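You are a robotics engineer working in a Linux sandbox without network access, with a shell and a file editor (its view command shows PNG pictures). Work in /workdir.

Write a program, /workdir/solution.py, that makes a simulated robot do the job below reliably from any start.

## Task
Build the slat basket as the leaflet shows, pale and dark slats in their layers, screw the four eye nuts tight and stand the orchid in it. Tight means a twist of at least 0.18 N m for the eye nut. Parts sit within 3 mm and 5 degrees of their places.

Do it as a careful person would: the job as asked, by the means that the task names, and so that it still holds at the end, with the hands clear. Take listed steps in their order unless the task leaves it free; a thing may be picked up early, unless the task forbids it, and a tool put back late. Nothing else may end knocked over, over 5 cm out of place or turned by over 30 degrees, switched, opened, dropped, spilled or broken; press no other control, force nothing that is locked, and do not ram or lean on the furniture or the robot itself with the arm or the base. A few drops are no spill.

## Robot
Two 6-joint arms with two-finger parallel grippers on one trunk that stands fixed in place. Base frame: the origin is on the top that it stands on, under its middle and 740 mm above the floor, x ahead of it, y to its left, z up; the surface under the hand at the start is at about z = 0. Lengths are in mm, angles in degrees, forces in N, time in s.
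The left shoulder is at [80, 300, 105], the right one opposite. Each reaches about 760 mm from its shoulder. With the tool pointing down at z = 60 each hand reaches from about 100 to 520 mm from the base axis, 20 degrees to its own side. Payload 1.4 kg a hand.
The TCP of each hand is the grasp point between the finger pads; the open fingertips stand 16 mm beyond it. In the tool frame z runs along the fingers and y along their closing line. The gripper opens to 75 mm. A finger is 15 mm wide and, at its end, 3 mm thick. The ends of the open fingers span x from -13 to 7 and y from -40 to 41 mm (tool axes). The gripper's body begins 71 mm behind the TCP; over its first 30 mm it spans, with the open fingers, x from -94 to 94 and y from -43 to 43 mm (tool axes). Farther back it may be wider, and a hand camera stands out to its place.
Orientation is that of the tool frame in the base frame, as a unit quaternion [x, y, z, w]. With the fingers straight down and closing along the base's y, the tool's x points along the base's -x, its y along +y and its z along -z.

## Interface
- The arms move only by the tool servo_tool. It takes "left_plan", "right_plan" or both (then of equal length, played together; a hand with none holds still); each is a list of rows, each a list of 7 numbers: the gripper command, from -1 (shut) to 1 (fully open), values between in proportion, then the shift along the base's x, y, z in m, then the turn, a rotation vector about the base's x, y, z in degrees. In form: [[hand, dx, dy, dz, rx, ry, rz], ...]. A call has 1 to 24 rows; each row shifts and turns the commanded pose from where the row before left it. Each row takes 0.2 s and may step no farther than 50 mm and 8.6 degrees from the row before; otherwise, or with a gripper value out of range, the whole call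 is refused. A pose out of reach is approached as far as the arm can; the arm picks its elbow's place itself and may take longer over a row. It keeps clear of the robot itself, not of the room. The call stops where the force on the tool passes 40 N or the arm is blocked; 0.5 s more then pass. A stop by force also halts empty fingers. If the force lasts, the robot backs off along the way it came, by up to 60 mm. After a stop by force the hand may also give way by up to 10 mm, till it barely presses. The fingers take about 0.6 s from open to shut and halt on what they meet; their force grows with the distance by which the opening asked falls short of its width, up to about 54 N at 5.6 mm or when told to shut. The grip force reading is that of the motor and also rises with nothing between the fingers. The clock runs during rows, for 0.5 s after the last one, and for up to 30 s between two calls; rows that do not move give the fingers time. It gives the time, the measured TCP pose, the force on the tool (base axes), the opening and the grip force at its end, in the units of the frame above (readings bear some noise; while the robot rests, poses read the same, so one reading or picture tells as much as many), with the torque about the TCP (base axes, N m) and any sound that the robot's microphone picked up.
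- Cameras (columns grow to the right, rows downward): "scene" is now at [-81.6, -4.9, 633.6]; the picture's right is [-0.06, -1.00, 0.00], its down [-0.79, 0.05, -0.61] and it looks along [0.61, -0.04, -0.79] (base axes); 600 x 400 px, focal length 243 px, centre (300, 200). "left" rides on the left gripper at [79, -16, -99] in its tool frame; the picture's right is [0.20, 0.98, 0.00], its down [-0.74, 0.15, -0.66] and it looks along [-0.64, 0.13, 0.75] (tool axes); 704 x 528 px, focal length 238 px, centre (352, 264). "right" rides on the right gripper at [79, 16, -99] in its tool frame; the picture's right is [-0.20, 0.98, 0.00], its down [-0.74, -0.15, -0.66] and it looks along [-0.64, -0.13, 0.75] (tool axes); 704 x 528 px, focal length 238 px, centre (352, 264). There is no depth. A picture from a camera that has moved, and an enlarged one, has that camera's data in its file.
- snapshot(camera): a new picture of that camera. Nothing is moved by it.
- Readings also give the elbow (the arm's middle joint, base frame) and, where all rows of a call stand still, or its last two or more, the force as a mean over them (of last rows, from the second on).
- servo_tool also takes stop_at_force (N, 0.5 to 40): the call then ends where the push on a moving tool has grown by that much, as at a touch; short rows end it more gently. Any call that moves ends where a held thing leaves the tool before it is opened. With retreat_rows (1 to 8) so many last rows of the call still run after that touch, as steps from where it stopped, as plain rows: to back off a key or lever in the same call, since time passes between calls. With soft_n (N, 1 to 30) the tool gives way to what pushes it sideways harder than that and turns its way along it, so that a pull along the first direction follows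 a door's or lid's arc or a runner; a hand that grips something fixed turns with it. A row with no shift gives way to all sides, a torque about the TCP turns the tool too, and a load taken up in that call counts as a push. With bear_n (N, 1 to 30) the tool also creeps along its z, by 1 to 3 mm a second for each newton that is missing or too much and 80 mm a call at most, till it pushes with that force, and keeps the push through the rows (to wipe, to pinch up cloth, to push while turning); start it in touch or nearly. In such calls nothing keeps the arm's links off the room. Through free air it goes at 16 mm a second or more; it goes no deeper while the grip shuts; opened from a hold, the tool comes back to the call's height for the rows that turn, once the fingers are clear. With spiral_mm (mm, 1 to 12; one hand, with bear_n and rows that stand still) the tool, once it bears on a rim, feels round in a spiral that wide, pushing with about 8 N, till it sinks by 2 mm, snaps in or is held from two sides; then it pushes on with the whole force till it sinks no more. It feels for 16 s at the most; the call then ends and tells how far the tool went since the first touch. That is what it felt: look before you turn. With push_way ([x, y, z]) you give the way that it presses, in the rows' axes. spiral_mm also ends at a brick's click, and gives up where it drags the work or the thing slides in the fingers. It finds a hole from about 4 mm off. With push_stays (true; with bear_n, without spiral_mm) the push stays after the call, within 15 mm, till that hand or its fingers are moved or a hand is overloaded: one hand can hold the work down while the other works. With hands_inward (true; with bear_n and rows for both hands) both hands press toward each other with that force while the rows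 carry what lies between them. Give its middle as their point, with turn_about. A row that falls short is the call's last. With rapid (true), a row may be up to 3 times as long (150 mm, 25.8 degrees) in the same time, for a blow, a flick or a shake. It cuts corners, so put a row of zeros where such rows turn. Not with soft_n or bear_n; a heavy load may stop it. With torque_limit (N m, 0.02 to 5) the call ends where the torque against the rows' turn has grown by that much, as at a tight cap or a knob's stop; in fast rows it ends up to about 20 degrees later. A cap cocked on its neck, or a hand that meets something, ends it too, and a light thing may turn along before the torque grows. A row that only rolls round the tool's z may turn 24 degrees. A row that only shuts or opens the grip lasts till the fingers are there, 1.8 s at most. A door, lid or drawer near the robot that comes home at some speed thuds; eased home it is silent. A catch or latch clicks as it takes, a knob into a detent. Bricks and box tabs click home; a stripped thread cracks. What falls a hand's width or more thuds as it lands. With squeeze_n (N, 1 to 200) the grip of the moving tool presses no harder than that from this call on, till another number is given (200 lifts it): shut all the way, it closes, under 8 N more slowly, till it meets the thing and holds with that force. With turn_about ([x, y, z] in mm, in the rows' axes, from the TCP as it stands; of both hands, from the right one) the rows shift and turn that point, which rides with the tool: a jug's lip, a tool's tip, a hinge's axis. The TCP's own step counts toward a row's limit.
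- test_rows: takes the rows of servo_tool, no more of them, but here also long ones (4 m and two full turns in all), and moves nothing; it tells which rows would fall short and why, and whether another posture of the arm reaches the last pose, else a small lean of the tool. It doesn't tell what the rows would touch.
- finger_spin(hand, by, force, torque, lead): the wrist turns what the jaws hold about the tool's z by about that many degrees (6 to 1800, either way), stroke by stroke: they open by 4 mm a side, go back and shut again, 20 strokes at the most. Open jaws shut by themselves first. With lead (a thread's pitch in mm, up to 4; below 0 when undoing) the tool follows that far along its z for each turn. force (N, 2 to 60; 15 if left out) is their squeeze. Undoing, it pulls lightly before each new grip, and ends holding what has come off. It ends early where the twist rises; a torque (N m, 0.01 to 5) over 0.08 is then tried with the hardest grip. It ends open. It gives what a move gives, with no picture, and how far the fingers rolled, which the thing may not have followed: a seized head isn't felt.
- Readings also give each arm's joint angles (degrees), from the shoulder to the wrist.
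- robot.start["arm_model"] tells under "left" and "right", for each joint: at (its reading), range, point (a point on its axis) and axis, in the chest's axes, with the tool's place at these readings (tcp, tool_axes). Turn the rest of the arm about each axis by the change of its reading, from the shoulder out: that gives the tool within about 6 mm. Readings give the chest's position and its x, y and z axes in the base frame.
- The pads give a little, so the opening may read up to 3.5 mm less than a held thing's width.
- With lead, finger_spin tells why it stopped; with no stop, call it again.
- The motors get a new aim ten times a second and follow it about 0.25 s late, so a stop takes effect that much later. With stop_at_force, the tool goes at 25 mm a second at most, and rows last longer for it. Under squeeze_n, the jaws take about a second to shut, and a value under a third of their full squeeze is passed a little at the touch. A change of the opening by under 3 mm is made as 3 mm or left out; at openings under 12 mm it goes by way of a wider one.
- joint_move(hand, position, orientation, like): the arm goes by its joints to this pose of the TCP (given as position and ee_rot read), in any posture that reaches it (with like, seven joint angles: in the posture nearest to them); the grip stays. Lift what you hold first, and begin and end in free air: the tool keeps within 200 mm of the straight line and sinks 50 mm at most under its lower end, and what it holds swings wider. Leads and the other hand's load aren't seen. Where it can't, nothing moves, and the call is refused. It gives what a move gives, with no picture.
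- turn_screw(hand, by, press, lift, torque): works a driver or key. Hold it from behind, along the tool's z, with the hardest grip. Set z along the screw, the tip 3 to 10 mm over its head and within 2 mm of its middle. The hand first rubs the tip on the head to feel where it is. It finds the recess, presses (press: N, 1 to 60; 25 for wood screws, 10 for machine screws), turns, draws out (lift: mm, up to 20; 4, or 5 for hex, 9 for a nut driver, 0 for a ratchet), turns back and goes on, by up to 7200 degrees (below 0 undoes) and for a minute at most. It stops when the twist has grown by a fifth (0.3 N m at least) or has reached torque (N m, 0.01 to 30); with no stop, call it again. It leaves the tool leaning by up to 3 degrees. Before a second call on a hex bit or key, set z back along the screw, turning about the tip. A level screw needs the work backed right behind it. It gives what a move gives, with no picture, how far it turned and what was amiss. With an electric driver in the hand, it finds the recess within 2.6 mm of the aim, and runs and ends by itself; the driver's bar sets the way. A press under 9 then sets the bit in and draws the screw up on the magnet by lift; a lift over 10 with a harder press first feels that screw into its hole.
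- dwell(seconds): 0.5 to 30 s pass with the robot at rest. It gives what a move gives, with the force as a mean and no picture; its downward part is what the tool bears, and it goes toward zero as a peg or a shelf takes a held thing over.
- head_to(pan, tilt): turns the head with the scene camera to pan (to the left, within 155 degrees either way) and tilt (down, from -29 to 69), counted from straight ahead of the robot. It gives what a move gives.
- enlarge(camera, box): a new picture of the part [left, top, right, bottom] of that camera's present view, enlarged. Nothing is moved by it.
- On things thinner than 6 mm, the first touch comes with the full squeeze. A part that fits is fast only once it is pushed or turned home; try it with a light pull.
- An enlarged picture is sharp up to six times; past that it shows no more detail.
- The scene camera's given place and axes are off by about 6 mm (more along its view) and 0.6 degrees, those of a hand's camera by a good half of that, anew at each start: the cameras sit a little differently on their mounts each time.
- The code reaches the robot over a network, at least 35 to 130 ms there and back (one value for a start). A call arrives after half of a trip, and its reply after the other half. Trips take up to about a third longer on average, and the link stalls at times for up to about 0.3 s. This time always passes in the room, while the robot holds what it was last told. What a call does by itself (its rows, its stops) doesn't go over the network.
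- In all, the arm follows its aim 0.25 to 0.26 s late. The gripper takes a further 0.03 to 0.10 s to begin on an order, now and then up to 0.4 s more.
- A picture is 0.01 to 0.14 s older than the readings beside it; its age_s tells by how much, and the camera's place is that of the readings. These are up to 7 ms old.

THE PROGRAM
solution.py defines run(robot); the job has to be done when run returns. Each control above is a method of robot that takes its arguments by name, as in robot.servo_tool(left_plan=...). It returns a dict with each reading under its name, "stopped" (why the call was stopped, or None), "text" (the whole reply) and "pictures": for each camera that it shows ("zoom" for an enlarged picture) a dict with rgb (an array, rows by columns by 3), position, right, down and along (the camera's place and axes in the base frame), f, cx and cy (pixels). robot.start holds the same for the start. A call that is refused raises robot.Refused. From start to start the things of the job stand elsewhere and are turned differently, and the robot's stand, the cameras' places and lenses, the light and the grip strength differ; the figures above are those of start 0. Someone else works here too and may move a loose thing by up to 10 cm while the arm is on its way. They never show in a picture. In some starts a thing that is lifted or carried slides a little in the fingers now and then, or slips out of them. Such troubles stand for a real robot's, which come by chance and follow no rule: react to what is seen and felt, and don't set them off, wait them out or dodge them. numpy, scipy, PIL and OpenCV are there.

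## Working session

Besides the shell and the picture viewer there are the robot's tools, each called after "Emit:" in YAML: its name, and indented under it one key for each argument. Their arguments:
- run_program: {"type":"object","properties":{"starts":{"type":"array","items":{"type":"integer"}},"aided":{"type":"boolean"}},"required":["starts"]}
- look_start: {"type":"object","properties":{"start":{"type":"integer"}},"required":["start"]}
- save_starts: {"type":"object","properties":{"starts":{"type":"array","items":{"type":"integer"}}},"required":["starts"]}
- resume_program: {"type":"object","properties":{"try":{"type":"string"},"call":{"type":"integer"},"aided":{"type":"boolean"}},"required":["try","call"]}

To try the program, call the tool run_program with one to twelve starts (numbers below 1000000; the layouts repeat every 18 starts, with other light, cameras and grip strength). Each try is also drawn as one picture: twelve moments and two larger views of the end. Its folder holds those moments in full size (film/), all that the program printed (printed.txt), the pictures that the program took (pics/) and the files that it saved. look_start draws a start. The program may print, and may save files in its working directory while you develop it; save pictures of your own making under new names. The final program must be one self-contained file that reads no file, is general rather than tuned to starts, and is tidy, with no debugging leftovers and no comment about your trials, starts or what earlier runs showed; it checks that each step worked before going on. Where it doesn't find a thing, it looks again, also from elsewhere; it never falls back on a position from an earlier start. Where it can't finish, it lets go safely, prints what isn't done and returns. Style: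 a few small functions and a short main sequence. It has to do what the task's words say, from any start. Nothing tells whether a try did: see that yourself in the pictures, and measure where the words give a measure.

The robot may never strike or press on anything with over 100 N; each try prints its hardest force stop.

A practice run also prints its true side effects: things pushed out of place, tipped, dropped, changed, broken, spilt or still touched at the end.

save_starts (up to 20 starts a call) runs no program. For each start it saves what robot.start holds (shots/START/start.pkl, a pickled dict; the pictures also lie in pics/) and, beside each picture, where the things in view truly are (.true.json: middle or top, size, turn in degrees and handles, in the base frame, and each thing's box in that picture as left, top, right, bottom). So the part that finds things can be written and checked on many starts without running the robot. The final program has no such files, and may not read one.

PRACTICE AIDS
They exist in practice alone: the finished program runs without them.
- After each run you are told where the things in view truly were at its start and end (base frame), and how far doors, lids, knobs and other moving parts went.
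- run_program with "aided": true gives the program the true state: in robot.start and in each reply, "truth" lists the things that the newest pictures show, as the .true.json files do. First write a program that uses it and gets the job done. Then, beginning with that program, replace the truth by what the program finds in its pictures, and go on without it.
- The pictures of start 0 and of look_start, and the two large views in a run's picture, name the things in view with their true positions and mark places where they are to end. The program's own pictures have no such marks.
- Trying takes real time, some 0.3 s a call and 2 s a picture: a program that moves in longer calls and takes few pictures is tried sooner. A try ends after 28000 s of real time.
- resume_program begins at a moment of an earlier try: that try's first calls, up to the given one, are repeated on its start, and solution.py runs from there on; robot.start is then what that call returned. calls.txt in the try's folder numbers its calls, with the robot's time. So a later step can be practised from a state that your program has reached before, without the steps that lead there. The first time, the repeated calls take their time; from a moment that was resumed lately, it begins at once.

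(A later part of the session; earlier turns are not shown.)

```bash
cd /workdir/dev; cat src/50_site.py src/60_survey.py
```

```text
# ---------------------------------------------------------------- the bench and what is on it

CELL, MAP_CORNER, MAP_SIZE = 4.0, np.array([-160.0, -1000.0]), (270, 500)
MAP = np.dstack([*np.meshgrid(*(c + CELL * np.arange(n) for c, n in zip(MAP_CORNER, MAP_SIZE)), indexing="ij"),
                 np.zeros(MAP_SIZE)])
WALL_WAYS = circle(1, 0, 120)[np.r_[-37:-22, -7:8], :2]  # the walls stand behind the bench and to its right
LEAFLET_LEAN, GUARD = 0.4, 35.0  # the robot keeps its arms this much farther apart than they are wide
HEAD_POST = (shift(-80, 0, 300), np.array([0, 0, 300.0]), 55.0)


def solid(T, box, radius=0.0):
    """An obstacle: a box in the frame T, with its corners rounded."""
    return T @ shift(*box[:3]), np.maximum(np.array(box[3:6]) - radius, 0), radius


def distances(solids, P):
    """The distance from each point to the nearest of the solids."""
    frames, halves, radii = (np.array(column) for column in zip(*solids))
    out = np.abs((P - frames[:, None, :3, 3]) @ frames[:, :3, :3]) - halves[:, None]
    return (np.linalg.norm(np.maximum(out, 0), axis=-1) + np.minimum(out.max(-1), 0) - radii[:, None]).min(0)


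def large_parts(mask, least, width):
    """The mask without what is narrower than so many cells, and without its parts under this area (mm^2)."""
    disc = cv2.getStructuringElement(cv2.MORPH_ELLIPSE, (width, width))
    _, labels, stats, _ = cv2.connectedComponentsWithStats(cv2.morphologyEx(mask.astype(np.uint8), cv2.MORPH_OPEN, disc))
    return (labels > 0) & (stats[labels, cv2.CC_STAT_AREA] * CELL ** 2 > least)


def signed_distance(mask):
    outside, inside = (cv2.distanceTransform(m.astype(np.uint8), cv2.DIST_L2, 5) for m in (~mask, mask))
    return CELL * (np.minimum(outside, 250) - inside - 0.5)


class Site:
    """The arms, the jig with what is built in it, the loose things and the fixed obstacles."""

    def __init__(self, robot):
        self.robot, self.arms = robot, [Arm(robot, hand) for hand in SIDE]
        self.calibration = Calibration(self.arms)
        self.things, self.built, self.move = [], [], None
        self.seen, self.bare = np.zeros((2, *MAP_SIZE))
        self.bench, self.room = np.zeros(MAP_SIZE, bool), np.full((2, *MAP_SIZE), 999.0, np.float32)
        self.feet = np.any([(np.abs(MAP - foot)[..., :2] < [85, 130]).all(-1) for foot in FOOT.values()], 0)
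        self.walls = np.full(len(WALL_WAYS), 9999.0)
        self.dice = np.random.default_rng(0)

    @property
    def jig(self):
        return self.calibration.jig

    @property
    def builder(self):
        """The arm that is nearer to the jig."""
        return min(self.arms, key=lambda arm: np.linalg.norm(arm.foot - self.jig[:3, 3]))

    def other(self, arm):
        return self.arms[arm is self.arms[0]]

    def unused(self, name):
        return STOCK[name] - sum(kind.name == name for kind, _ in self.built)

    def sightings(self, view, kinds, centre, radius):
        """The loose things in a view. The jig's wood is hidden only after the nuts, which show well against it."""
        found = []
        for metal, solids in ((True, self.jig_metal()), (False, self.jig_solids())):
            for T, half, rounding in solids:
                view.hide(apply(T, corners(np.r_[0, 0, 0, half + rounding])), 2)
            for kind in kinds:
                if (kind.tone == GREY) == metal and self.unused(kind.name):
                    found += sightings(view, kind, centre, radius)
        return [thing for thing in found if np.abs(inv(self.jig) @ thing.pose)[:2, 3].max() > JIG_BOXES[0, 3] - 5]

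    def list_things(self, found):
        """Keep of each sort as many as there should be, the best seen."""
        found = merged([t for t in found if (self.walls - WALL_WAYS @ t.pose[:2, 3]).min() > 0])
        self.things = [t for name in STOCK for t in [t for t in found if t.kind.name == name][:self.unused(name)]]

    def jig_boxes(self):
        """The jig, the basket's base and the slats laid so far, in the jig's frame."""
        laid = [np.r_[T[:3, 3], np.abs(T[:3, :3]) @ SLAT[3:], kind.tone] for kind, T in self.built if kind.tone in SLATS]
        return np.vstack([JIG_BOXES, *laid])

    def jig_edges(self, view, X):
        return outline(view, X, self.jig_boxes(), THREADS)

    def basket_edges(self, view, X):
        return outline(view, X, self.jig_boxes(), THREADS, first=BASE_BOXES_FROM)

    def jig_metal(self):
        rods = [solid(self.jig, [x, y, z / 2, 3, 3, z / 2], 3) for x, y, z in RODS]
        return rods + [solid(self.jig @ T, box, 3) for kind, T in self.built if kind is UPRIGHT_NUT for box in NUT_PARTS]

    def jig_solids(self):
        orchid = [solid(self.jig @ T, kind.box) for kind, T in self.built if kind is ORCHID]
        return [solid(self.jig, box) for box in self.jig_boxes()] + self.jig_metal() + orchid

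    def arm_balls(self, arm, q=None):
        places, _, T = arm.chain(arm.joints() if q is None else q)
        hand = balls(apply(T, [[-35, 0, -90], [-20, 0, -25], [60, 0, -100], [-44, 0, -150]]), 68)
        return np.r_[link_balls(places), hand, balls([arm.foot - [0, 0, 55]], 75)]

    def obstacles(self, arm, but=None, parked=False):
        """All that an arm has to keep clear of, with the other arm as it stands or as it will be parked."""
        other, out = self.other(arm), [HEAD_POST, solid(shift(*arm.foot), [-20, 0, -95, 0, 0, 0], 55)]
        out += [(shift(*b[:3]), np.zeros(3), b[3] + GUARD) for b in self.arm_balls(other, other.parked if parked else None)]
        out += [solid(t.pose, t.kind.box, 30 * (t.kind.name == ORCHID.name)) for t in self.things if t is not but]
        return out + (self.jig_solids() if self.jig is not None else [])

    def on_bench(self, P):
        return pixels(np.uint8(self.bench), (P[:, :2] - MAP_CORNER)[None, :, ::-1] / CELL).all()

    def room_at(self, P):
        """The distance from points to the walls, to the leaflet, which leans back, and to plants, which spread upward."""
        leaflet, plants = (pixels(room, (P[:, :2] - P[:, 2:] * [lean, 0] - MAP_CORNER)[None, :, ::-1] / CELL)[0]
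                           for room, lean in zip(self.room, (LEAFLET_LEAN, 0)))
        leaves = np.interp(P[:, 2], (70, 200, 330, 430), (0, 100, 100, 0))
        return np.min([(self.walls - P[:, :2] @ WALL_WAYS.T).min(1), leaflet, plants - leaves], 0)

    def clearance(self, arm, q, opening, solids, load=None):
        """The least distance from the arm at these joint angles, with a load (kind, pose in hand), to anything."""
        places, _, T = arm.chain(q)
        hand, links = hand_balls(arm.hand, opening), link_balls(places)[3:]
        own = np.r_[np.c_[apply(T, hand[:, :3]), hand[:, 3]], links]
        over_table = 3 + 4 * (own[:, 2] - own[:, 3]).min()
        if load:
            own = np.r_[own, balls(apply(T @ load[1], load[0].skin), 0)]
        middle = apply(T, [-20, 0, -50])
        near = [s for s in solids if np.linalg.norm(s[0][:3, 3] - middle) < 190 + np.linalg.norm(s[1]) + s[2]]
        to_solids = min((distances(near or solids[:1], own[:, :3]) - own[:, 3]).min(),
                        (distances(solids, links[:, :3]) - links[:, 3]).min())
        return min(over_table, to_solids, (self.room_at(own[:, :3]) - own[:, 3]).min(), arm.camera_gap(q))

    def hide_robot(self, view, arm):
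        for ball in self.arm_balls(self.other(arm)):
            if apply(inv(view.pose), ball[:3])[2] > 70:
                view.hide(corners(np.r_[ball[:3], np.full(3, 0.8 * ball[3])]))
        for each in self.arms:
            view.hide(corners(np.r_[each.foot[:2], 0, 55, 118, 4]))

    def chart(self, lens, bare):
        """Note where a picture shows the bench bare, and with that how far off the walls are at the least."""
        uv = lens.spots(MAP)
        shown = lens.shows(uv) & (np.linalg.norm(MAP - lens.pose[:3, 3], axis=-1) < 2.8 * lens.pose[2, 3])
        self.seen += shown
        self.bare += shown & (pixels(bare, uv) > 0)
        self.bench = large_parts(self.bare > 0.3 * self.seen, 9000, 5)
        self.walls = (MAP[self.bench | self.feet][:, :2] @ WALL_WAYS.T).max(0)

    def chart_tall_things(self):
        """What hides the bench from nearly all sides is tall, and the largest such thing is the leaflet."""
        hull = cv2.convexHull(np.argwhere(self.bench)[:, ::-1].astype(np.int32))
        self.bench = (cv2.fillConvexPoly(np.zeros(MAP_SIZE, np.uint8), hull, 1) > 0) & ~self.feet
        tall = large_parts(self.bench & (MAP[..., 0] > 150) & (self.bare < 0.3 * self.seen), 900, 7)
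        leaflet = large_parts(tall, 30000, 1)
        self.room = np.array([signed_distance(leaflet), signed_distance(tall & ~leaflet)])


# ---------------------------------------------------------------- getting about

def posture(arm, azimuth, lift, tilt):
    """Joint angles that hold the hand as high as it goes with this lean of the upper arm and tilt of the tool."""
    return DEG * np.array([-SIDE[arm.hand] * azimuth, lift, 99 - tilt - lift, 81, 90, 0])


def azimuth_of(arm, point):
    return np.arctan2(*(point - arm.foot)[1::-1]) / DEG


def check_route(site, arm, stations, solids, ends):
    """Close waypoints along the stations and their clearances, or None where the way gets too tight."""
    legs = [np.linspace(a, b, int(np.abs((b - a) * [450, 450, 450, 280, 220, 130]).max() / 14) + 2)[1:]
            for a, b in zip(stations, stations[1:])]
    waypoints, gaps = np.concatenate(legs), {}
    for k in site.dice.permutation(len(waypoints)):
        gaps[k] = site.clearance(arm, waypoints[k], arm.value("width"), solids, arm.held)
        T = arm.fk(waypoints[k])
        if gaps[k] < min(22, *(gap - 1.5 + 0.12 * apart(T, end) for gap, end in ends)):
            return None
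    return waypoints, np.array([gaps[k] for k in range(len(waypoints))])


def detours(site, arm, start, goal):
    """Lists of stations from start to goal, roughly the shortest first."""
    def raised(q, share):
        return q + share * np.r_[0, (posture(arm, 0, -10, 22) - q)[1:4], 0, 0]

    yield [start, goal]
    for a, b in sorted(grid(*2 * [(0, 0.15, 0.3, 0.6, 1)]).tolist(), key=sum)[1:]:
        yield [start, raised(start, a), raised(goal, b), goal]
    for _ in range(150):
        a, b = (raised(q, site.dice.uniform(0, 0.4)) + site.dice.normal(0, 7 * DEG, 6) for q in (start, goal))
        if min(arm.leeway(a), arm.leeway(b)) > 1:
            yield [start, a, raised(a, 0.8), raised(b, 0.8), b, goal]


def travel(site, arm, goal):
    """Take the arm to these joint angles, clear of everything and the slower the nearer things are."""
    arm.start_afresh()
    start, solids = arm.joints(), site.obstacles(arm)
    ends = [(site.clearance(arm, q, arm.value("width"), solids, arm.held), arm.fk(q)) for q in (start, goal)]
    for stations in detours(site, arm, start, goal):
        route = check_route(site, arm, stations, solids, ends)
        if route:
            gaps = np.pad(route[1], 3, "edge")
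            return arm.follow(route[0], np.clip([0.6 * gaps[k:k + 7].min() for k in range(len(route[0]))], 6, 36))
    raise Mishap(f"no clear way was found for the {arm.hand} arm")


def park(site, arm):
    if np.abs(arm.joints() - arm.parked).max() > 4 * DEG:
        travel(site, arm, arm.parked)


def choose_parking(site, arm):
    """Park the arm as far outward as there is room."""
    for azimuth in range(10, 51, 10):
        q = np.r_[-azimuth * DEG, PARKED[1:]]
        if site.clearance(arm, q, OPEN, [HEAD_POST]) < 40:
            break
        arm.parked = q


# ---------------------------------------------------------------- looking round

JIG_HULL = np.r_[corners(JIG_BOXES[0]), RODS]


def raise_hands(site):
    """Leave the start pose upward and back, before anything is known of the bench."""
    for arm in site.arms:
        azimuth = azimuth_of(arm, arm.chain(arm.joints())[0][4])
        arm.straight(shift(z=20) @ arm.where())
        for goal in (posture(arm, azimuth, 10, 22), posture(arm, azimuth, -15, 20), PARKED):
            arm.follow(np.linspace(arm.joints(), goal, 8)[1:], 25)


def board_guesses(view):
    """Poses of the jig from the large wooden patches of a view, allowing for a camera that is some degrees off."""
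    uv = view.spots(MAP)
    shown = view.shows(uv) & (np.linalg.norm(MAP - view.pose[:3, 3], axis=-1) < 2.8 * view.pose[2, 3])
    wood = cv2.blur((shown * (view.tone(PALE, uv) + view.tone(DARK, uv))).astype(np.float32), (5, 5)) > 0.6
    patches = cv2.morphologyEx(wood.astype(np.uint8), cv2.MORPH_OPEN, cv2.getStructuringElement(cv2.MORPH_ELLIPSE, (19, 19)))
    for contour in cv2.findContours(patches, cv2.RETR_EXTERNAL, cv2.CHAIN_APPROX_SIMPLE)[0]:
        middle, size, angle = cv2.minAreaRect(MAP[contour[:, 0, 1], contour[:, 0, 0], :2].astype(np.float32))
        if 140 < min(size) and max(size) < 360:
            for quarter, turn, far in grid((0, 90), (-6, 0, 6), (0.9, 1, 1.1)):
                X = inv(view.pose) @ level(*middle, 0, ((angle + quarter + 90) % 180 - 90 + turn) * DEG)
                yield view.pose @ pose(X[:3, :3], far * X[:3, 3])


def find_jig(site, arm):
    """Look round till the jig shows, and take the arm's first bearing from it."""
    for azimuth, lift, tilt in ((25, -5, 22), (50, 5, 26), (5, -5, 22), (35, 12, 32), (65, 5, 26), (25, -15, 14)):
        travel(site, arm, posture(arm, -SIDE[arm.hand] * azimuth, lift, tilt))
        view = arm.look()
        site.hide_robot(view, arm)
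        guesses = [slide(view, guess, site.jig_edges, 14) for guess in board_guesses(view)]
        if not guesses:
            continue
        fit = best_fit(view, guesses, site.jig_edges, spread(20, 6), (8, 8, 5, 4, 2))
        say("find_jig", arm.hand, azimuth, fit.share, fit.count, fit.pose[:3, 3])  #DBG
        if fit.share > 0.5:
            if site.jig is not None and np.cos(heading(fit.pose) - heading(site.jig)) < 0:
                fit.pose = fit.pose @ level(0, 0, 0, np.pi)
            view = arm.look(apply(fit.pose, JIG_HULL))
            fit = Fit(view, fit.pose, site.jig_edges, spread(10, 4), (6, 4, 3, 2))
            if fit.share > 0.55:
                return site.calibration.add(arm, fit, rounds=5)
    raise Mishap(f"the {arm.hand} hand's camera did not find the jig")


def calibration_postures(site, arm, count):
    """Postures that differ widely, stay near the shoulder and well above the bench, and show the jig."""
    solids, options = site.obstacles(arm), []
    marks = apply(site.jig, grid(*2 * [(-100, -50, 0, 50, 100)], [10]))
    for _ in range(1500):
        swing, r, z, yaw, tilt, lean = site.dice.uniform([-8, 200, 190, -80, 5, -25], [75, 370, 300, 80, 45, 25])
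        T = level(*arm.foot[:2], 0, -SIDE[arm.hand] * swing * DEG) @ pose(pointing(yaw, tilt, lean), (r, 0, z))
        q = arm.ik(T)
        if len(options) < 90 and arm.leeway(q) > 3 and q[1] > -18 * DEG:
            lens = arm.lens(T, OPEN)
            if lens.shows(lens.spots(marks), 25).mean() > 0.7 and site.clearance(arm, q, OPEN, solids) > 45:
                options.append(q)
    chosen = [arm.joints()]
    for _ in range(count if options else 0):
        chosen.append(max(options, key=lambda q: min(np.linalg.norm((q - c) * [2.5, 2, 2, 2, 1.5, 1]) for c in chosen)))
    return chosen[1:]


def calibrate(site, arm):
    """Learn the arm's errors from views of the jig, and its camera's place from the fingertips."""
    box, tip_pictures, good = arm.zoom_box(pose(), fingertips(arm), 36), [], 0
    for q in calibration_postures(site, arm, 11):
        travel(site, arm, q)
        tip_pictures.append(arm.shoot(box))
        view = arm.look(apply(site.jig, JIG_HULL), 35 if good < 5 else 12)
        guess = slide(view, site.jig, site.jig_edges, 40 if good < 5 else 16)
        fit = Fit(view, guess, site.jig_edges, spread(10, 4), (12, 10, 8, 5, 3, 2))
        say("  cal", arm.hand, round(fit.share, 2), fit.count, twist(inv(site.jig) @ fit.pose) / [1, 1, 1, DEG, DEG, DEG])  #DBG
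        if fit.share > 0.55:
            site.calibration.add(arm, fit, rounds=3)
            good += 1
    if good < 4:
        raise Mishap(f"the {arm.hand} hand's camera saw too little of the jig")
    learn_fingertips(arm, tip_pictures)
    for _ in range(3):
        site.calibration.improve()


def sweep(site, arm, stagger):
    """Views of the bench from near and from high postures, swinging only as far as it is known to be clear."""
    h, w = arm.picture["rgb"].shape[:2]
    far_part = np.array([[0.24 * w, 0.06 * h], [0.76 * w, 0.58 * h]])
    outward = SIDE[arm.hand] * np.array([0, 25, 50, 75, 100, -25, -50, -72]) + stagger
    park(site, site.other(arm))
    for k, azimuth in enumerate(outward):
        for lift, tilt, part in ((-15, 13, None), (8, 30, far_part))[k % 2 * (k < 5):]:
            q = posture(arm, azimuth, lift, tilt)
            if k == 0 or site.clearance(arm, q, OPEN, site.obstacles(arm)) > 20:
                travel(site, arm, q)
                view = arm.look(None if part is None else arm.lens(arm.where(), OPEN).ground(part, 0), 0)
                site.hide_robot(view, arm)
                yield view


def take_stock(site, views):
    """List the loose things that these views show, and chart the bench."""
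    found, charts, kinds = [], [], KINDS if site.things else AS_SUPPLIED
    for view in views:
        found += site.sightings(view, kinds, view.pose[:2, 3], 700)
        site.things = [thing for thing in site.things if not thing.is_gone(view)]
        charts.append((view.lens(), np.uint8(cv2.blur(view.like[..., TABLE], (4, 4)) > 0.8)))
        site.chart(*charts[-1])
        DEV.keep("survey", [view])  #DBG
    site.list_things(found + site.things)
    site.seen[:] = site.bare[:] = 0
    for lens, bare in charts:
        for thing in site.things:
            lens.hide(apply(thing.pose, corners(thing.kind.box)), 8)
        site.chart(lens, bare)
    site.chart_tall_things()


def survey(site, stagger=0):
    """Look over the whole bench with both hands."""
    take_stock(site, (view for arm in site.arms for view in sweep(site, arm, stagger)))
    for arm in site.arms:
        choose_parking(site, arm)
```

```bash
cd /workdir/dev; cat src/70_handling.py
```

```text
# ---------------------------------------------------------------- grips and where to use them

FLAT_SLAT, SLAT_ON_ITS_SIDE = 17.2, 13.5  # widths as the jaws read them


class Grip:
    """A way to hold a thing: the tool's pose in the thing's frame, the jaws' openings and what speaks against it.

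    With a lean, the tool comes rolled a little about the thing, which squares up as the jaws shut.
    askew is the pose, off the one it settles in, in which the thing is let go.
    turns are those about the thing's z that leave it looking the same."""

    def __init__(self, tool, opening, width, cost, lean=0.0, askew=pose(), turns=(0, 180)):
        self.tool, self.opening, self.width, self.cost, self.askew = tool, opening, width, cost, askew
        self.coming = shift(z=abs(lean) * DEG * opening / 2) @ pose(rx(lean * DEG)) @ tool
        self.turns = [level(0, 0, 0, turn * DEG) for turn in turns]


def pinching(point, yaw, tilt):
    """The tool's pose with the fingertips' lowest edge at this point."""
    R = pointing(yaw, tilt)
    return pose(R, point - R @ [FINGER[0, 2 if tilt > 0 else 1], 0, TIP])


def slat_grips():
    for along, tilt, lean, (height, opening, cost) in itertools.product(
            (0, -20, 20, -40, 40, -58, 58, -72, 76), (0, 8, 14, 20, 26, 32, 40), (0, -7, 7, -14, 14),
            ((-3.5, 36, 0), (-3.5, 28, 0.7), (2.5, 28, 3.5))):
        cost += (along / 40) ** 2 + abs(tilt - 20) / 15 + abs(lean) / 4
        yield Grip(pinching((along, 0, height), 0, tilt), opening, FLAT_SLAT, cost, lean)


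def tipping_grips():
    """By the upper half of a slat that lies on its side. It is let go on an edge, rolled so far that it falls flat."""
    for along, tilt, side in grid((0, -20, 20, -40, 40, -58, 58), (0, 8, 14, 20, 26, 32), (1, -1)):
        askew = shift(0, -side * SLAT[4], 3 - SLAT[5]) @ pose(rx(-side * 55 * DEG)) @ shift(0, -side * SLAT[5], SLAT[5])
        yield Grip(pinching((along, 0, 2), 0, tilt), 24, SLAT_ON_ITS_SIDE, (along / 40) ** 2 + tilt / 20, askew=askew)


def toward_foot(kind, point, tilt):
    """The tool's two poses on a lying thing when it is tilted toward the thing's foot. Tilting back stands that up."""
    return [inv(kind.rest) @ shift(*point) @ pinching((0, 0, 0), 90 - 90 * way, way * tilt) for way in (1, -1)]


def flat_nut_grips():
    """Across the ring. The nut is let go nearly upright, on the rim of its foot."""
    for tilt, back, (opening, cost) in itertools.product((45, 40), (45, 40), ((46, 0), (38, 1))):
        for tool in toward_foot(FLAT_NUT, (1, 0, 1), tilt):
            side, left_over = np.sign(tool[1, 2]), (102 - tilt - back) * DEG
            rim = shift(0, side * COLLAR, NUT_FOOT)
            yield Grip(tool, opening, 27.0, cost + (90 - tilt - back) / 4, askew=rim @ pose(rx(-side * left_over)) @ inv(rim))


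def righting_grips(kind, point, opening, width):
    return [Grip(tool, opening, width, abs(tilt - 37) / 8) for tilt in (32, 37, 42) for tool in toward_foot(kind, point, tilt)]


def lying_grips(kind, holds):
    """Grips that leave a lying thing as it lies. A hold is a point for the fingertips, a yaw, a lean, a width and a cost."""
    for (point, yaw, lean, width, cost), half, tilt, (room, more) in itertools.product(
            holds, (0, 180), (10, 18, 25, 32, 40, 46), ((19, 0), (10, 1))):
        frame = level(*point, (yaw + half) * DEG) @ shift(z=6) @ pose(rx(lean * DEG)) @ shift(z=abs(lean) / 10 - 6)
        yield Grip(inv(kind.rest) @ frame @ pinching((tilt / 8 - 5, 0, 0), 0, tilt), width + room, width, cost + more + tilt / 40)


def upright_nut_grips():
    """By the faces of the ring; a quarter turn on, the same grip takes the ring by its edges."""
    for tilt in (20, 24, 28, 32, 35):
        yield Grip(pinching((-2, 0, -6), 0, tilt), 22, 5.4, abs(tilt - 26) / 8)


def pot_grips(yaws, tilts):
    """With the fingers' ends on the pot's rim. Only a hand that comes in flat can take it across the fan of leaves."""
    for yaw, tilt in grid(yaws, tilts):
        tool = pose(pointing(yaw, tilt), (0, 0, POT_HEIGHT - 3)) @ shift(1, 0, -7)
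        yield Grip(tool, 66, 50.5, abs(tilt - 30) / 15 + min((yaw / 28) ** 2, 2))


def cheapest_first(*grips):
    return sorted(itertools.chain(*grips), key=lambda grip: grip.cost)


BY_RING = [((0, 0, 1), yaw, 0, 27.0, abs(yaw) / 30) for yaw in (0, -15, 15, -30, 30)]
BY_COLLAR = [((20, 0, 3), yaw, lean, 18.0, 1 + abs(yaw) / 15 + abs(lean) / 15)
             for yaw in (0, -12, 12) for lean in (0, -10, 10, -20, 20)]
BY_ENDS = [((6, 0, 1), 90 + yaw, 0, 39.5, 2.5 + abs(yaw) / 15) for yaw in (0, -15, 15)]
BY_POT = [((-35, 0, 12 + abs(lean) / 5), 0, lean, 46.5, abs(lean) / 15) for lean in (0, -12, 12, -22, 22)]
GRIPS = {**dict.fromkeys(SLATS.values(), cheapest_first(slat_grips())),
         FLAT_NUT: cheapest_first(flat_nut_grips()),
         EDGEWISE_NUT: cheapest_first(righting_grips(EDGEWISE_NUT, (-2, 0, 6), 28, 5.4)),
         UPRIGHT_NUT: cheapest_first(upright_nut_grips()),
         ORCHID: cheapest_first(pot_grips(range(-36, 37, 9), (22, 26, 30, 35, 42, 50))),
         FALLEN_ORCHID: cheapest_first(righting_grips(FALLEN_ORCHID, (-66, 0, 13), 68, 50.5))}
RELAY_GRIPS = {**GRIPS,  # for a move from one spot of the bench to another
               FLAT_NUT: cheapest_first(lying_grips(FLAT_NUT, BY_RING + BY_COLLAR + BY_ENDS)),
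               EDGEWISE_NUT: cheapest_first(lying_grips(EDGEWISE_NUT, [((-2, 0, 7), 0, 0, 5.4, 0), *BY_COLLAR, *BY_ENDS])),
               ORCHID: cheapest_first(GRIPS[ORCHID], pot_grips(range(-90, 90, 10), [57])),
               FALLEN_ORCHID: cheapest_first(lying_grips(FALLEN_ORCHID, BY_POT))}


def strain(slack, ample, least):
    """A cost that grows as a margin shrinks from ample to the least that will do."""
    return np.inf if slack < least else 3 * max((ample - slack) / (ample - least), 0) ** 2


class Way:
    """How the hand comes to a spot: the thing's turn there, and the tool's poses at the way's top and at its end."""

    def __init__(self, cost=np.inf, turn=None, top=None, end=None):
        self.cost, self.turn, self.top, self.end = cost, turn, top, end


class Spot:
    """Where a thing lies or is to go. The hand comes in from rise above; the thing may be let go drop above it."""

    def __init__(self, kind, T, thing=None, rise=None, slant=None, drop=0, cost=0.0):
        self.kind, self.pose, self.thing, self.drop, self.cost = kind, T, thing, drop, cost
        self.rise = rise or (40.0 if kind.tone in SLATS else 60.0)
        self.slant = (6.0 if kind.name == ORCHID.name else 0.6) if slant is None else slant
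        self.known, self.solids = {}, {}

    def above(self, T):
        """The top of the way in that ends at the tool pose T."""
        return shift(*self.rise * unit(AXES[2] - self.slant * T[:3, 2])) @ T

    def clearance(self, site, arm, T, opening):
        if arm not in self.solids:
            self.solids[arm] = site.obstacles(arm, self.thing, parked=True)
        return site.clearance(arm, arm.ik(T), opening, self.solids[arm])

    def ways(self, site, arm, grip):
        for turn in grip.turns:
            T = self.pose @ turn @ (grip.coming if self.thing else grip.askew @ grip.tool)
            q, top = arm.ik(T), self.above(T)
            cost = self.cost + strain(min(arm.leeway(q), arm.leeway(arm.ik(top))), 14, 2) + 0.1 * q[5] ** 2
            for drop in range(0, self.drop + 1, 5) if cost < np.inf else ():
                end = shift(z=drop) @ T
                gap = self.clearance(site, arm, end, grip.opening)
                if gap > 1.5:
                    gap = min(gap, self.clearance(site, arm, between(end, top, 0.5), grip.opening),
                              self.clearance(site, arm, top, OPEN if self.thing else grip.opening) - 3)
                    yield Way(cost + drop / 10 + strain(gap, 8, 1.5), turn, top, end)

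    def way(self, site, arm, grip):
        """The best way in with this grip. Where grips have failed, chance has a say, so that others get tried."""
        if (arm, grip) not in self.known:
            self.known[arm, grip] = min(self.ways(site, arm, grip), key=lambda way: way.cost, default=Way())
            if self.thing and self.thing.failures:
                self.known[arm, grip].cost += site.dice.uniform(0, 3)
        return self.known[arm, grip]


class Move:
    """A thing's passage in one grip from a source to a target, and the hand's ways to these."""

    def __init__(self, site, arm, grip, source, target):
        self.arm, self.grip, self.source, self.target = arm, grip, source, target
        self.take, self.give = source.way(site, arm, grip), target.way(site, arm, grip)
        self.cost = grip.cost + self.take.cost + self.give.cost


def best_move(site, grips, sources, targets, limit):
    """The cheapest way under this limit to take a thing from one of the sources to one of the targets, if any."""
    best = None
    for grip, arm, source, target in itertools.product(grips, site.arms, sources, targets):
        cost = grip.cost
        if cost >= limit:
            break
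        for spot in (source, target) if len(sources) < len(targets) else (target, source):
            near = cost + spot.cost < limit and np.linalg.norm(spot.pose[:2, 3] - arm.foot[:2]) < 720
            cost += spot.way(site, arm, grip).cost if near else np.inf
        if cost < limit:
            best, limit = Move(site, arm, grip, source, target), cost - 0.3
    return best


def free_spots(site, kind, yaws):
    """Clear places on the bench for a thing, those first that the builder reaches best."""
    arm, solids, spots = site.builder, site.obstacles(site.builder, parked=True), []
    for azimuth, radius, yaw in grid(range(-90, 91, 8), range(220, 441, 30), yaws):
        T = level(*arm.foot[:2], 0, azimuth * DEG) @ level(radius, 0, 0, yaw * DEG) @ kind.rest
        skin = apply(T, kind.skin[::len(kind.skin) // 60 + 1])
        gap = min(distances(solids, skin).min(), site.room_at(skin).min() - 40)
        if gap > 14 and skin[:, 0].min() > 70 and site.on_bench(skin):
            cost = abs(radius - 320) / 100 + abs(yaw) / 60 + abs(azimuth) / 100 + strain(gap, 35, 14) / 2
            spots.append(Spot(kind, T, cost=cost))
    return sorted(spots, key=lambda spot: spot.cost)


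def spot_of(thing, cost=0.0):
    return Spot(thing.kind, thing.pose, thing, cost=cost)


def onward(spot):
    """A free spot as it will be with its thing on it."""
    return spot_of(Thing(spot.kind, spot.pose))


def handy(site, thing, limit, **changes):
    """Whether a thing could be gripped at a cost under the limit if the site were changed like this."""
    site, spot = copy.copy(site), spot_of(thing)
    vars(site).update(changes)
    return any(spot.way(site, arm, grip).cost < limit - grip.cost
               for grip in RELAY_GRIPS[thing.kind] if grip.cost < limit for arm in site.arms)


def move_away(site, thing, suits, limit):
    """A move of a thing to a free spot where it suits."""
    spots = (spot for spot in free_spots(site, thing.kind, range(-180, 180, 30)) if suits(onward(spot).thing))
    return best_move(site, RELAY_GRIPS[thing.kind], [spot_of(thing)], list(itertools.islice(spots, 200)), limit)


def unblock(site, things):
    """A move that takes away what keeps the hands off one of these things."""
    for thing, other in itertools.product(things, site.things):
        rest = [t for t in site.things if t is not other]
        if other is not thing and apart(other.pose, thing.pose) < 260 and handy(site, thing, 8, things=rest):
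            move = move_away(site, other, lambda moved: apart(moved.pose, thing.pose) > 260, 14)
            if move:
                return move
    return None


def relay(site, kind, sources, targets, limit):
    """A move to a spot from where a target can be reached under the limit, or else to a handier spot."""
    best, others = None, []
    for yaw in (0, -30, 30, -60, 60, -100, 100, -140, 140, 180):
        spots = free_spots(site, kind, [yaw])
        for shunned in (1, 40, 60, 80, 100):
            move = best_move(site, RELAY_GRIPS[kind], sources, spots, best.cost - 0.3 if best else 14)
            if not move or best_move(site, GRIPS[kind], [onward(move.target)], targets, limit):
                best = move or best
                break
            others.append(move)
            spots = [spot for spot in spots if apart(spot.pose, move.target.pose) > shunned]
    return best or best_move(site, GRIPS[kind], sources, targets, 16) or min(others, key=lambda m: m.cost, default=None)


def ideal_cost(site, kind, targets):
    """The cost of a move to the best target from a spot where the thing lies perfectly."""
    ideal = np.inf
    for grip, arm, target in itertools.product(GRIPS[kind], site.arms, targets[:8]):
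        if grip.cost < ideal:
            ideal = min(ideal, grip.cost + target.way(site, arm, grip).cost)
    if ideal == np.inf:
        raise Mishap(f"the {kind.name}'s place is out of reach")
    return ideal


def standing_spots(site, kind, targets):
    """Free spots for an upright thing from where it can well be taken to one of the targets."""
    limit = ideal_cost(site, kind, targets) + 1.5
    spots = (spot for spot in free_spots(site, kind, (-15, 15, -40, 40))
             if best_move(site, GRIPS[kind], [onward(spot)], targets, limit))
    return list(itertools.islice(spots, 40))


def tip_over(site, thing):
    """A move that lays a slat flat which lies on its side."""
    spots = [Spot(spot.kind, spot.pose, slant=6.0) for spot in free_spots(site, thing.kind, (60, 90, 120))]
    return best_move(site, cheapest_first(tipping_grips()), [spot_of(thing)], spots, 14)


def plan(site, wanted, targets):
    """The next move toward bringing a thing of this kind to a target. One that lies the wrong way is stood up first."""
    things = [thing for thing in site.things if thing.kind.name == wanted.name]
    things.sort(key=lambda t: t.failures - 2 * (t.kind is wanted) + apart(t.pose, shift(*site.builder.foot)) / 1000)
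    for thing in things:
        if thing.on_its_side and (move := tip_over(site, thing)):
            return move
    for kind in dict.fromkeys(thing.kind for thing in things):
        goals = targets if kind is wanted else standing_spots(site, wanted, targets)
        sources = [spot_of(t, k / 10 + t.failures) for k, t in enumerate(t for t in things if t.kind is kind)]
        ideal = ideal_cost(site, kind, goals)
        move = best_move(site, GRIPS[kind], sources, goals, ideal + 3) or relay(site, kind, sources, goals, ideal + 2.7)
        if move:
            return move
    move = unblock(site, things)
    if not move:
        raise Mishap(f"no {wanted.name} can be gripped" if things else f"no {wanted.name} was found")
    return move


# ---------------------------------------------------------------- picking up and putting down

def refresh(site, view, centre):
    """Bring the list of loose things up to date from a close view. Gives the known things that it showed well."""
    found, shown = merged(site.sightings(view, KINDS, centre, 170)), []
    say("  seen", [(DEV.name(t.kind), t.pose[:2, 3].round().tolist(), round(float(t.score), 2)) for t in found])  #DBG
    for old in site.things:
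        for new in [t for t in found if t.kind.name == old.kind.name and t.clashes(old)][:1]:
            found.remove(new)
            if new.score > min(old.score, WELL_SEEN) or old.is_gone(view):
                old.kind, old.pose, old.score = new.kind, new.pose, max(new.score, old.score)
                shown.append(old)
    site.list_things(found + [thing for thing in site.things if thing in shown or not thing.is_gone(view)])
    return shown


def confirm(site, move):
    """Look at the thing from just above. Gives the move for what was seen, if it still holds.

    A thing that has shown poorly from several sides is taken to be where it was seen best."""
    arm, thing, site.move = move.arm, move.source.thing, move
    park(site, site.other(arm))
    if arm.opening < OPEN:
        arm.set_jaws(OPEN)
    travel(site, arm, arm.ik(move.take.top))
    view = arm.look()
    shown = thing in refresh(site, view, thing.pose[:2, 3])
    if thing in site.things and thing.kind is move.source.kind and (shown or thing.failures >= 1):
        thing.pose = thing.kind.closely(view, thing.pose) if shown else thing.pose
        say(" confirm", shown, thing.score, thing.pose[:3, 3] - move.source.pose[:3, 3], thing.pose[2, 3])  #DBG
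        move, here = Move(site, arm, move.grip, spot_of(thing), move.target), arm.where()
        if move.cost < np.inf and apart(move.take.top, here) < 25 and turned(move.take.top, here) < 25 * DEG:
            return move
    thing.failures += 0.5
    return None


def measure_held(arm):
    """Find how the held thing sits in the hand."""
    kind, seat = arm.held
    T = arm.where()
    fit = kind.in_hand(arm.look(apply(T @ seat, corners(kind.box)), 25), T @ seat)
    say(" held", round(fit.share, 2), fit.count, twist(inv(T @ seat) @ fit.pose) / [1, 1, 1, DEG, DEG, DEG])  #DBG
    if fit.share > 0.5:
        arm.held = kind, inv(T) @ fit.pose


def pick_up(site, move):
    """Take the thing and lift it. Tells whether it is in the hand."""
    arm, grip, thing, top, T = move.arm, move.grip, move.source.thing, move.take.top, move.take.end
    arm.set_jaws(grip.opening)
    arm.arrive(between(top, T, 0.55), 1.5, tries=3)
    arm.settle(T, 4.0, 1.8)
    off = arm.where()[:3, 3] - T[:3, 3]
    width = arm.set_jaws(0.0) if np.linalg.norm(off) < 4 else 0.0
    say(" pick", arm.hand, off, width)  #DBG
    if abs(width - grip.width) > 2.2:
        thing.failures, thing.score = thing.failures + 1, POORLY_SEEN
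        thing.on_its_side = thing.kind.tone in SLATS and abs(width - SLAT_ON_ITS_SIDE) < 1.5
        arm.set_jaws(grip.opening)
        arm.straight(top, 6.0)
        return False
    site.things.remove(thing)
    site.move, arm.held, arm.held_width = move, (thing.kind, shift(*-off @ T[:3, :3] * [1, 0, 1]) @ inv(grip.tool)), width
    arm.follow([arm.ik(shift(z=8) @ T), arm.ik(top)], [3, 7])
    if thing.kind in AS_BUILT and not thing.on_its_side:
        measure_held(arm)
    return True


def carry(site, move):
    """Take the held thing to the top of its way in, and see whether it has slid in the fingers."""
    travel(site, move.arm, move.arm.ik(move.give.top))
    measure_held(move.arm)


def let_go(arm, opening, away):
    arm.held = None
    arm.set_jaws(opening)
    arm.straight(away, 7.0)


def put_down(site, move, spot, way):
    """Set the held thing down on a spot of the bench."""
    arm = move.arm
    T = way.end @ inv(move.grip.tool) @ inv(arm.held[1])
    travel(site, arm, arm.ik(way.top))
    arm.arrive(between(way.top, T, 0.6), 1.5, tries=2)
    arm.settle(T, 3.0, 1.8)
    site.things.append(Thing(spot.kind, spot.pose, WELL_SEEN))
    let_go(arm, move.grip.opening, way.top)


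def shift_aside(site, move):
    """Carry out a move to a spot of the bench, if the thing is where it was and can be gripped."""
    move = confirm(site, move)
    if move and pick_up(site, move):
        put_down(site, move, move.target, move.give)


def fetch(site, kind, targets):
    """Get a thing of this kind into a hand, in a grip that suits one of the targets; gives that move."""
    for _ in range(14):
        move = plan(site, kind, targets)
        say("move", DEV.name(move.source.kind), move.arm.hand, move.cost, move.source.pose[:2, 3], move.target.pose[:3, 3], twist(move.grip.tool)[[0, 2]], np.arccos(-move.take.end[2, 2]) / DEG, move.grip.width, move.target in targets)  #DBG
        if move.target not in targets:
            shift_aside(site, move)
        elif (move := confirm(site, move)) and pick_up(site, move):
            return move
    raise Mishap(f"no {kind.name} could be fetched")
```

```bash
cd /workdir/dev; cat src/80_basket.py src/82_nuts.py src/85_orchid.py src/90_main.py
```

```text
# ---------------------------------------------------------------- the slats

LAYERS = (PALE, PALE, DARK, DARK, PALE, PALE, DARK)
SEARCH = np.r_[np.zeros((2, 2)), grid((2.2, -2.2), [0]), grid([0], (2, -2)), grid((2.2, -2.2), (2, -2)), circle(4.5, 0, 8)[:, :2]]


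def slat_places():
    """The slats' kinds and poses in the jig's frame, from the bottom up."""
    for layer, tone in enumerate(LAYERS):
        for side in (1, -1):
            yield SLATS[tone], level(0, 0, FLOOR_TOP + PITCH_OF_LAYERS * (layer - 0.5), -layer % 2 * np.pi / 2) @ shift(y=-side * ROD_PLACE)


FINISHED = [*slat_places(), *((UPRIGHT_NUT, shift(*rod) @ level(0, 0, 17, a)) for rod in RODS for a in (0, np.pi / 2))]


def make_room(site):
    """Move out what the basket is going to wall in, as far as it can be gripped by now."""
    def stays_free(thing):
        return handy(site, thing, 3.5, built=FINISHED, things=[])

    for thing in [t for t in site.things if apart(t.pose, site.jig) < 280 and t.failures < 4 and not t.stays_free]:
        thing.stays_free = stays_free(thing)
        if thing in site.things and not thing.stays_free:
            move = move_away(site, thing, stays_free, 7 + len(site.built))
            say("walled in", thing.kind.name, thing.pose[:2, 3], move and (move.arm.hand, move.cost, move.target.pose[:2, 3], move.grip.width))  #DBG
            if move:
                shift_aside(site, move)


def sight_basket(site, arm):
    """Where the basket stands for this arm in its present posture; it has some play in the jig."""
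    view = arm.look()
    site.hide_robot(view, arm)
    if arm.held:
        view.hide(apply(arm.where() @ arm.held[1], corners(arm.held[0].box)), 3)
    jig = Fit(view, site.jig, site.jig_edges, spread(4, 1.5), (6, 4, 3, 2))
    basket = Fit(view, jig.pose, site.basket_edges, spread([1.5, 1.5, 0.3], [0.1, 0.1, 0.6]), (4, 3, 2))
    say(" sight", jig.share, jig.count, twist(inv(site.jig) @ jig.pose) / [1, 1, 1, DEG, DEG, DEG], basket.share, basket.count, twist(inv(jig.pose) @ basket.pose) / [1, 1, 1, DEG, DEG, DEG])  #DBG
    return site.jig if jig.share < 0.5 else jig.pose if basket.share < 0.5 else basket.pose


def thread_slat(site, arm, place):
    """Bring the held slat's holes onto the rods. Gives the tool's pose for the slat in its place."""
    def tool(height):
        return sighted @ shift(z=height + SLAT[5] - place[2, 3]) @ inv(seat)

    seat, sighted = arm.held[1], sight_basket(site, arm) @ place
    arm.arrive(tool(ROD_TOP + 6), 2.0, apply(seat, HOLES), 2)
    for aside in SEARCH:
        seat, sighted = arm.held[1], sight_basket(site, arm) @ place @ shift(*aside)
        arm.arrive(tool(ROD_TOP + 5), 1.0, apply(seat, HOLES), 5)
        arm.straight(tool(ROD_TOP - 14), 1.5)
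        lag = arm.where()[2, 3] - tool(ROD_TOP - 14)[2, 3]
        say(" probe", aside, lag, arm.value("contact_force"), (apply(arm.where() @ seat, HOLES) - apply(tool(ROD_TOP - 14) @ seat, HOLES)).ravel())  #DBG
        measure_held(arm)
        if lag < 7.5 and turned(seat, arm.held[1]) < 4 * DEG:
            return tool(place[2, 3] - SLAT[5])
        arm.straight(tool(ROD_TOP + 9), 4.0)
        measure_held(arm)
    raise Mishap("a slat would not go onto the rods")


def lay_slat(site, kind, place):
    make_room(site)
    spot = Spot(kind, site.jig @ place, rise=ROD_TOP + SLAT[5] + 16 - place[2, 3], slant=0, drop=30)
    move = fetch(site, kind, [spot])
    arm, way = move.arm, move.give
    drop = way.end[2, 3] - (spot.pose @ way.turn @ move.grip.tool)[2, 3]
    carry(site, move)
    seated = shift(z=drop) @ thread_slat(site, arm, place @ way.turn)
    if seated[2, 3] < arm.where()[2, 3]:
        arm.straight(seated, 5.0, stop_at_force=20)
    say(" down", drop, arm.where()[:3, 3] - seated[:3, 3], arm.value("contact_force"))  #DBG
    if arm.where()[2, 3] > seated[2, 3] + 9:
        raise Mishap("a slat stuck on its way down the rods")
    site.built.append((kind, place))
    let_go(arm, move.grip.opening, shift(z=way.top[2, 3] - seated[2, 3]) @ seated)


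# ---------------------------------------------------------------- the eye nuts

STROKE, PITCH, WIDE = 90.0, 1.0, 42.0  # degrees a stroke, mm a turn, and the opening that swings clear of the ring
RESISTS, TIGHT, AMPLY_TIGHT = 0.12, 0.32, 0.45  # N m beyond the reading of a free nut; the ring's edges slip at the last
FEELING = np.r_[np.zeros((1, 3)), circle(1.8, 0, 6), np.zeros((1, 3)), circle(3.4, 0, 10), circle(1.8, 0, 5), circle(5, 0, 14)]


class RodTop(Spot):
    """A nut's place on top of a rod, about which the hand has to swing to and fro."""

    def __init__(self, T):
        super().__init__(UPRIGHT_NUT, shift(*T[:3, 3]) @ UPRIGHT_NUT.rest)

    def ways(self, site, arm, grip):
        for aside in (0, -10, 10, -20, 20):
            turn = level(0, 0, 0, (azimuth_of(arm, self.pose[:3, 3]) + aside + STROKE / 2) * DEG)
            end = self.pose @ turn @ grip.tool
            swing = [self.pose @ turn @ level(0, 0, -10, -angle * DEG) @ grip.tool for angle in range(0, 101, 20)]
            cost = abs(aside) / 30 + strain(min(arm.leeway(arm.ik(T)) for T in (*swing, shift(z=20) @ end)), 14, 2)
            if cost < np.inf:
                cost += strain(min(self.clearance(site, arm, T, WIDE) for T in swing), 12, 3)
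                yield Way(cost, turn, shift(z=20) @ end, end)


def feel_onto(site, arm, rod, turn):
    """Touch the rod's tip with the held nut here and there, till it sinks over the tip. Gives the nut's pose then.

    The first touch is wide of the hole. Where the nut slides out between the fingers, later ones end higher."""
    def touch(aside):
        over = shift(*apply(sight_basket(site, arm), rod) + aside) @ UPRIGHT_NUT.rest @ turn @ inv(seat)
        arm.arrive(shift(z=6) @ over, 0.6, foot, 5)
        arm.straight(shift(z=-10) @ over, 1.5)
        arm.follow([arm.ik(over @ seat @ level(0, 0, -11, angle * DEG) @ inv(seat)) for angle in (4, -4, 0)], 10)
        say("  touch", aside, apply(arm.where(), foot) - apply(over, foot), arm.value("contact_force"))  #DBG
        return apply(arm.where(), foot)[0, 2]

    seat = arm.held[1]
    foot = apply(seat, [[0, 0, NUT_FOOT]])
    on_tip = touch(apply(turn, [0, 5.5, 0]))
    for aside in FEELING:
        arm.straight(shift(z=14) @ arm.where(), 4.0)
        height = touch(apply(turn, aside))
        if 2.6 < on_tip - height < 5.2:
            measure_held(arm)
            return shift(*(arm.where() @ arm.held[1])[:3, 3]) @ turn
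        on_tip = max(on_tip, height)
    raise Mishap("an eye nut would not go onto its rod")


class Wrench:
    """A hand that turns a nut clockwise by strokes. angle is the hand's within a stroke, total the nut's."""

    def __init__(self, arm, grip, start):
        self.arm, self.grip, self.start = arm, grip, start
        self.angle = self.total = 0.0
        self.quarters, self.idle, self.seated = 0, [], False

    def tool(self, angle, press=0.0):
        return self.start @ level(0, 0, -PITCH * self.total / 360 - press, -angle * DEG) @ self.grip.tool

    def swing(self, angle, press=0.0, **options):
        angles = np.linspace(self.angle, angle, int(abs(angle - self.angle) / 7.5) + 2)[1:]
        self.angle = angle
        joints = [self.arm.motor_joints(self.arm.ik(self.tool(each, press))) for each in angles]
        return self.arm.play(joints + joints[-1:], **options)

    def reached(self):
        """The angle that the hand has really got to."""
        return -heading(inv(self.start) @ self.arm.where() @ inv(self.grip.tool)) / DEG

    def twist(self):
        return self.arm.value("ft_torque")[2] - np.median(self.idle or [0.07])

    def tighten(self):
        """Go on by small steps to the stroke's end, or till the nut is tight. Tells whether it is."""
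        on_edges, twists = self.quarters % 2, [0.0, 0.0, 0.0]
        while np.mean(twists[-3:]) < (TIGHT if on_edges else AMPLY_TIGHT) and self.angle < STROKE + 8:
            self.swing(self.angle + 5)
            twists.append(self.twist())
            say("   step", self.angle, self.reached(), self.twist(), self.arm.value("contact_force"), self.arm.value("ft_torque"), float(self.arm.value("width")), self.arm.reply.get("sound"))  #DBG
            if on_edges and self.arm.value("width") < 25.8 and max(twists) > 2 * RESISTS:
                return True
        return np.mean(twists[-3:]) >= TIGHT

    def stroke(self):
        """Turn the nut as far as the hand goes; the first stroke presses it into the thread. Tells whether it is tight."""
        begin, stop = self.angle, self.swing(STROKE, 4.0 * (self.quarters == 0), torque_limit=2 * RESISTS)
        say("  stroke", self.quarters, begin, self.reached(), self.arm.where()[:3, 3] - self.tool(self.reached())[:3, 3], self.arm.value("contact_force"), self.arm.value("ft_torque"), float(self.arm.value("width")), bool(stop))  #DBG
        self.seated = bool(stop) or self.twist() > RESISTS
        if stop:
            self.angle = self.reached()
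        if not self.seated:
            self.idle.append(self.arm.value("ft_torque")[2])
        tight = self.seated and self.tighten()
        self.angle = self.reached()
        self.total += self.angle - begin
        return tight

    def regrip(self):
        """Let go, swing a quarter turn back and take hold again, by turns on the ring's edges and on its faces.

        A nut that resists has lagged behind the fingers."""
        self.arm.set_jaws(WIDE, rows=1)
        self.swing(self.angle - STROKE - 5 * self.seated)
        self.arm.make_up(0.4)
        self.quarters += 1
        if abs(self.arm.set_jaws(0.0, rows=1) - (5.4, 27.0)[self.quarters % 2]) > 3:
            raise Mishap("the hand lost its hold on an eye nut")

    def nut(self):
        return self.tool(self.angle) @ inv(self.grip.tool) @ level(0, 0, 0, self.quarters * np.pi / 2)


def fit_nut(site, rod):
    move = fetch(site, UPRIGHT_NUT, [RodTop(site.jig @ shift(*rod))])
    arm = move.arm
    carry(site, move)
    wrench = Wrench(arm, move.grip, feel_onto(site, arm, rod, move.give.turn))
    arm.held = None
    while not wrench.stroke():
        if wrench.quarters > 40:
            raise Mishap("an eye nut does not come tight")
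        wrench.regrip()
    say(" tight", wrench.total, wrench.twist())  #DBG
    site.built.append((UPRIGHT_NUT, inv(site.jig) @ wrench.nut()))
    arm.aim = arm.read()
    let_go(arm, WIDE, shift(z=35) @ wrench.tool(wrench.angle))


# ---------------------------------------------------------------- the orchid

def stand_orchid(site):
    """Stand it in the middle of the basket, if it can be done with the leaves across the floor's slats."""
    def tool(height):
        return basket @ shift(z=height) @ place @ way.turn @ inv(arm.held[1])

    move = fetch(site, ORCHID, [Spot(ORCHID, site.jig @ level(0, 0, FLOOR_TOP, yaw * DEG), rise=145, slant=0, cost=4 * (yaw != 90))
                                for yaw in (90, 60, 120, 30, 150, 0)])
    arm, way, place = move.arm, move.give, inv(site.jig) @ move.target.pose
    carry(site, move)
    basket = sight_basket(site, arm)
    arm.arrive(tool(115), 2.0, tries=2)
    arm.straight(tool(25), 6.0, stop_at_force=20)
    basket, foot = sight_basket(site, arm), apply(arm.held[1], [[0, 0, 0]])
    arm.arrive(tool(6), 0.8, foot, 5)
    arm.straight(tool(-1), 1.5)
    say(" orchid", apply(inv(basket) @ arm.where(), foot), arm.value("contact_force"))  #DBG
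    let_go(arm, OPEN, tool(10) @ shift(z=-75))
    leaves_shown = ORCHID.by_leaves(arm.look(), basket @ place)[1]
    say(" stands", leaves_shown)  #DBG
    if leaves_shown < 0.25:
        raise Mishap("the orchid does not stand in the basket")
    site.built.append((ORCHID, place))


# ---------------------------------------------------------------- the job

def get_bearings(site):
    for arm in site.arms:
        park(site, site.other(arm))
        find_jig(site, arm)
        calibrate(site, arm)
    survey(site)


def back_off(site, arm):
    """Go straight up till the hand and its load are above the rods, or away from the bench as after a pick."""
    T = arm.where()
    lowest = apply(T @ arm.held[1], corners(arm.held[0].box))[:, 2].min() if arm.held else T[2, 3] - TIP
    if site.jig is not None and np.abs(inv(site.jig) @ T)[:2, 3].max() < 115:
        goal = shift(z=max(ROD_TOP + 45 - lowest, 0)) @ T
    elif site.move and site.move.arm is arm and lowest < (ORCHID_HEIGHT if site.move.source.kind is ORCHID else 40):
        goal = site.move.source.above(T)
    else:
        return
    arm.play(arm.paced(arm.line_to(goal), 5.0))


def free_hand(site, arm):
    """Back off, and put back what the hand still holds, or look for what it has lost."""
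    lost = None
    if arm.has_lost_load():
        kind, T, arm.held = arm.held[0], arm.where() @ arm.held[1], None
        lost = Thing(kind, level(*T[:2, 3], 0, heading(T @ inv(kind.rest))) @ kind.rest, 0.0)
        site.things.append(lost)
    if not arm.held and arm.opening == 0:
        arm.set_jaws(max(site.move.grip.opening, arm.value("width") + 14))
    back_off(site, arm)
    if arm.held:
        put_down(site, site.move, site.move.source, site.move.take)
    elif lost:
        refresh(site, arm.look(), lost.pose[:2, 3])


def free_hands(site):
    for arm in sorted(site.arms, key=lambda arm: not arm.held):
        free_hand(site, arm)


def recover(site, tried):
    """Free the hands, note the thing that gave trouble, and look over the bench where something is missing."""
    free_hands(site)
    for thing in site.things:
        thing.failures += bool(site.move) and apart(thing.pose, site.move.source.pose) < 25
    if site.bench.any() and (tried > 1 or sum(t.score >= WELL_SEEN for t in site.things) < sum(map(site.unused, STOCK))):
        survey(site, site.dice.uniform(-10, 10))


def attempt(site, step, *args):
    """Do a step, and where it goes wrong, set things right and do it again."""
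    done = len(site.built)
    for tried in range(6):
        try:
            if tried:
                recover(site, tried)
            return step(site, *args) if len(site.built) == done else None
        except (Mishap, site.robot.Refused) as mishap:
            trouble = mishap
            print(f"Trouble: {trouble}")
            say("TROUBLE", trouble, traceback.format_exc()); DEV.save(site, "trouble")  #DBG
    raise Mishap(trouble)


def job():
    return [("raise the hands", raise_hands),
            ("look over the bench", get_bearings),
            *((f"lay slat {k + 1}", lay_slat, *slat) for k, slat in enumerate(slat_places())),
            *((f"screw on eye nut {k + 1}", fit_nut, rod) for k, rod in enumerate(RODS)),
            ("stand the orchid in the basket", stand_orchid)]


def stand_clear(site):
    free_hands(site)
    for arm in site.arms:
        park(site, arm)


def work(site, steps):
    try:
        while steps:
            attempt(site, *steps[0][1:])
            say("DONE", steps[0][0]); DEV.save(site, str(20 - len(steps)))  #DBG
            steps.pop(0)
    except Mishap as mishap:
        print(f"Gave up, as {mishap}. Not done: " + "; ".join(step[0] for step in steps))
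    try:
        stand_clear(site)
    except (Mishap, site.robot.Refused) as mishap:
        print(f"The arms are not parked, as {mishap}")


def run(robot):
    robot = DEV.wrap(robot)  #DBG
    work(Site(robot), job())
```

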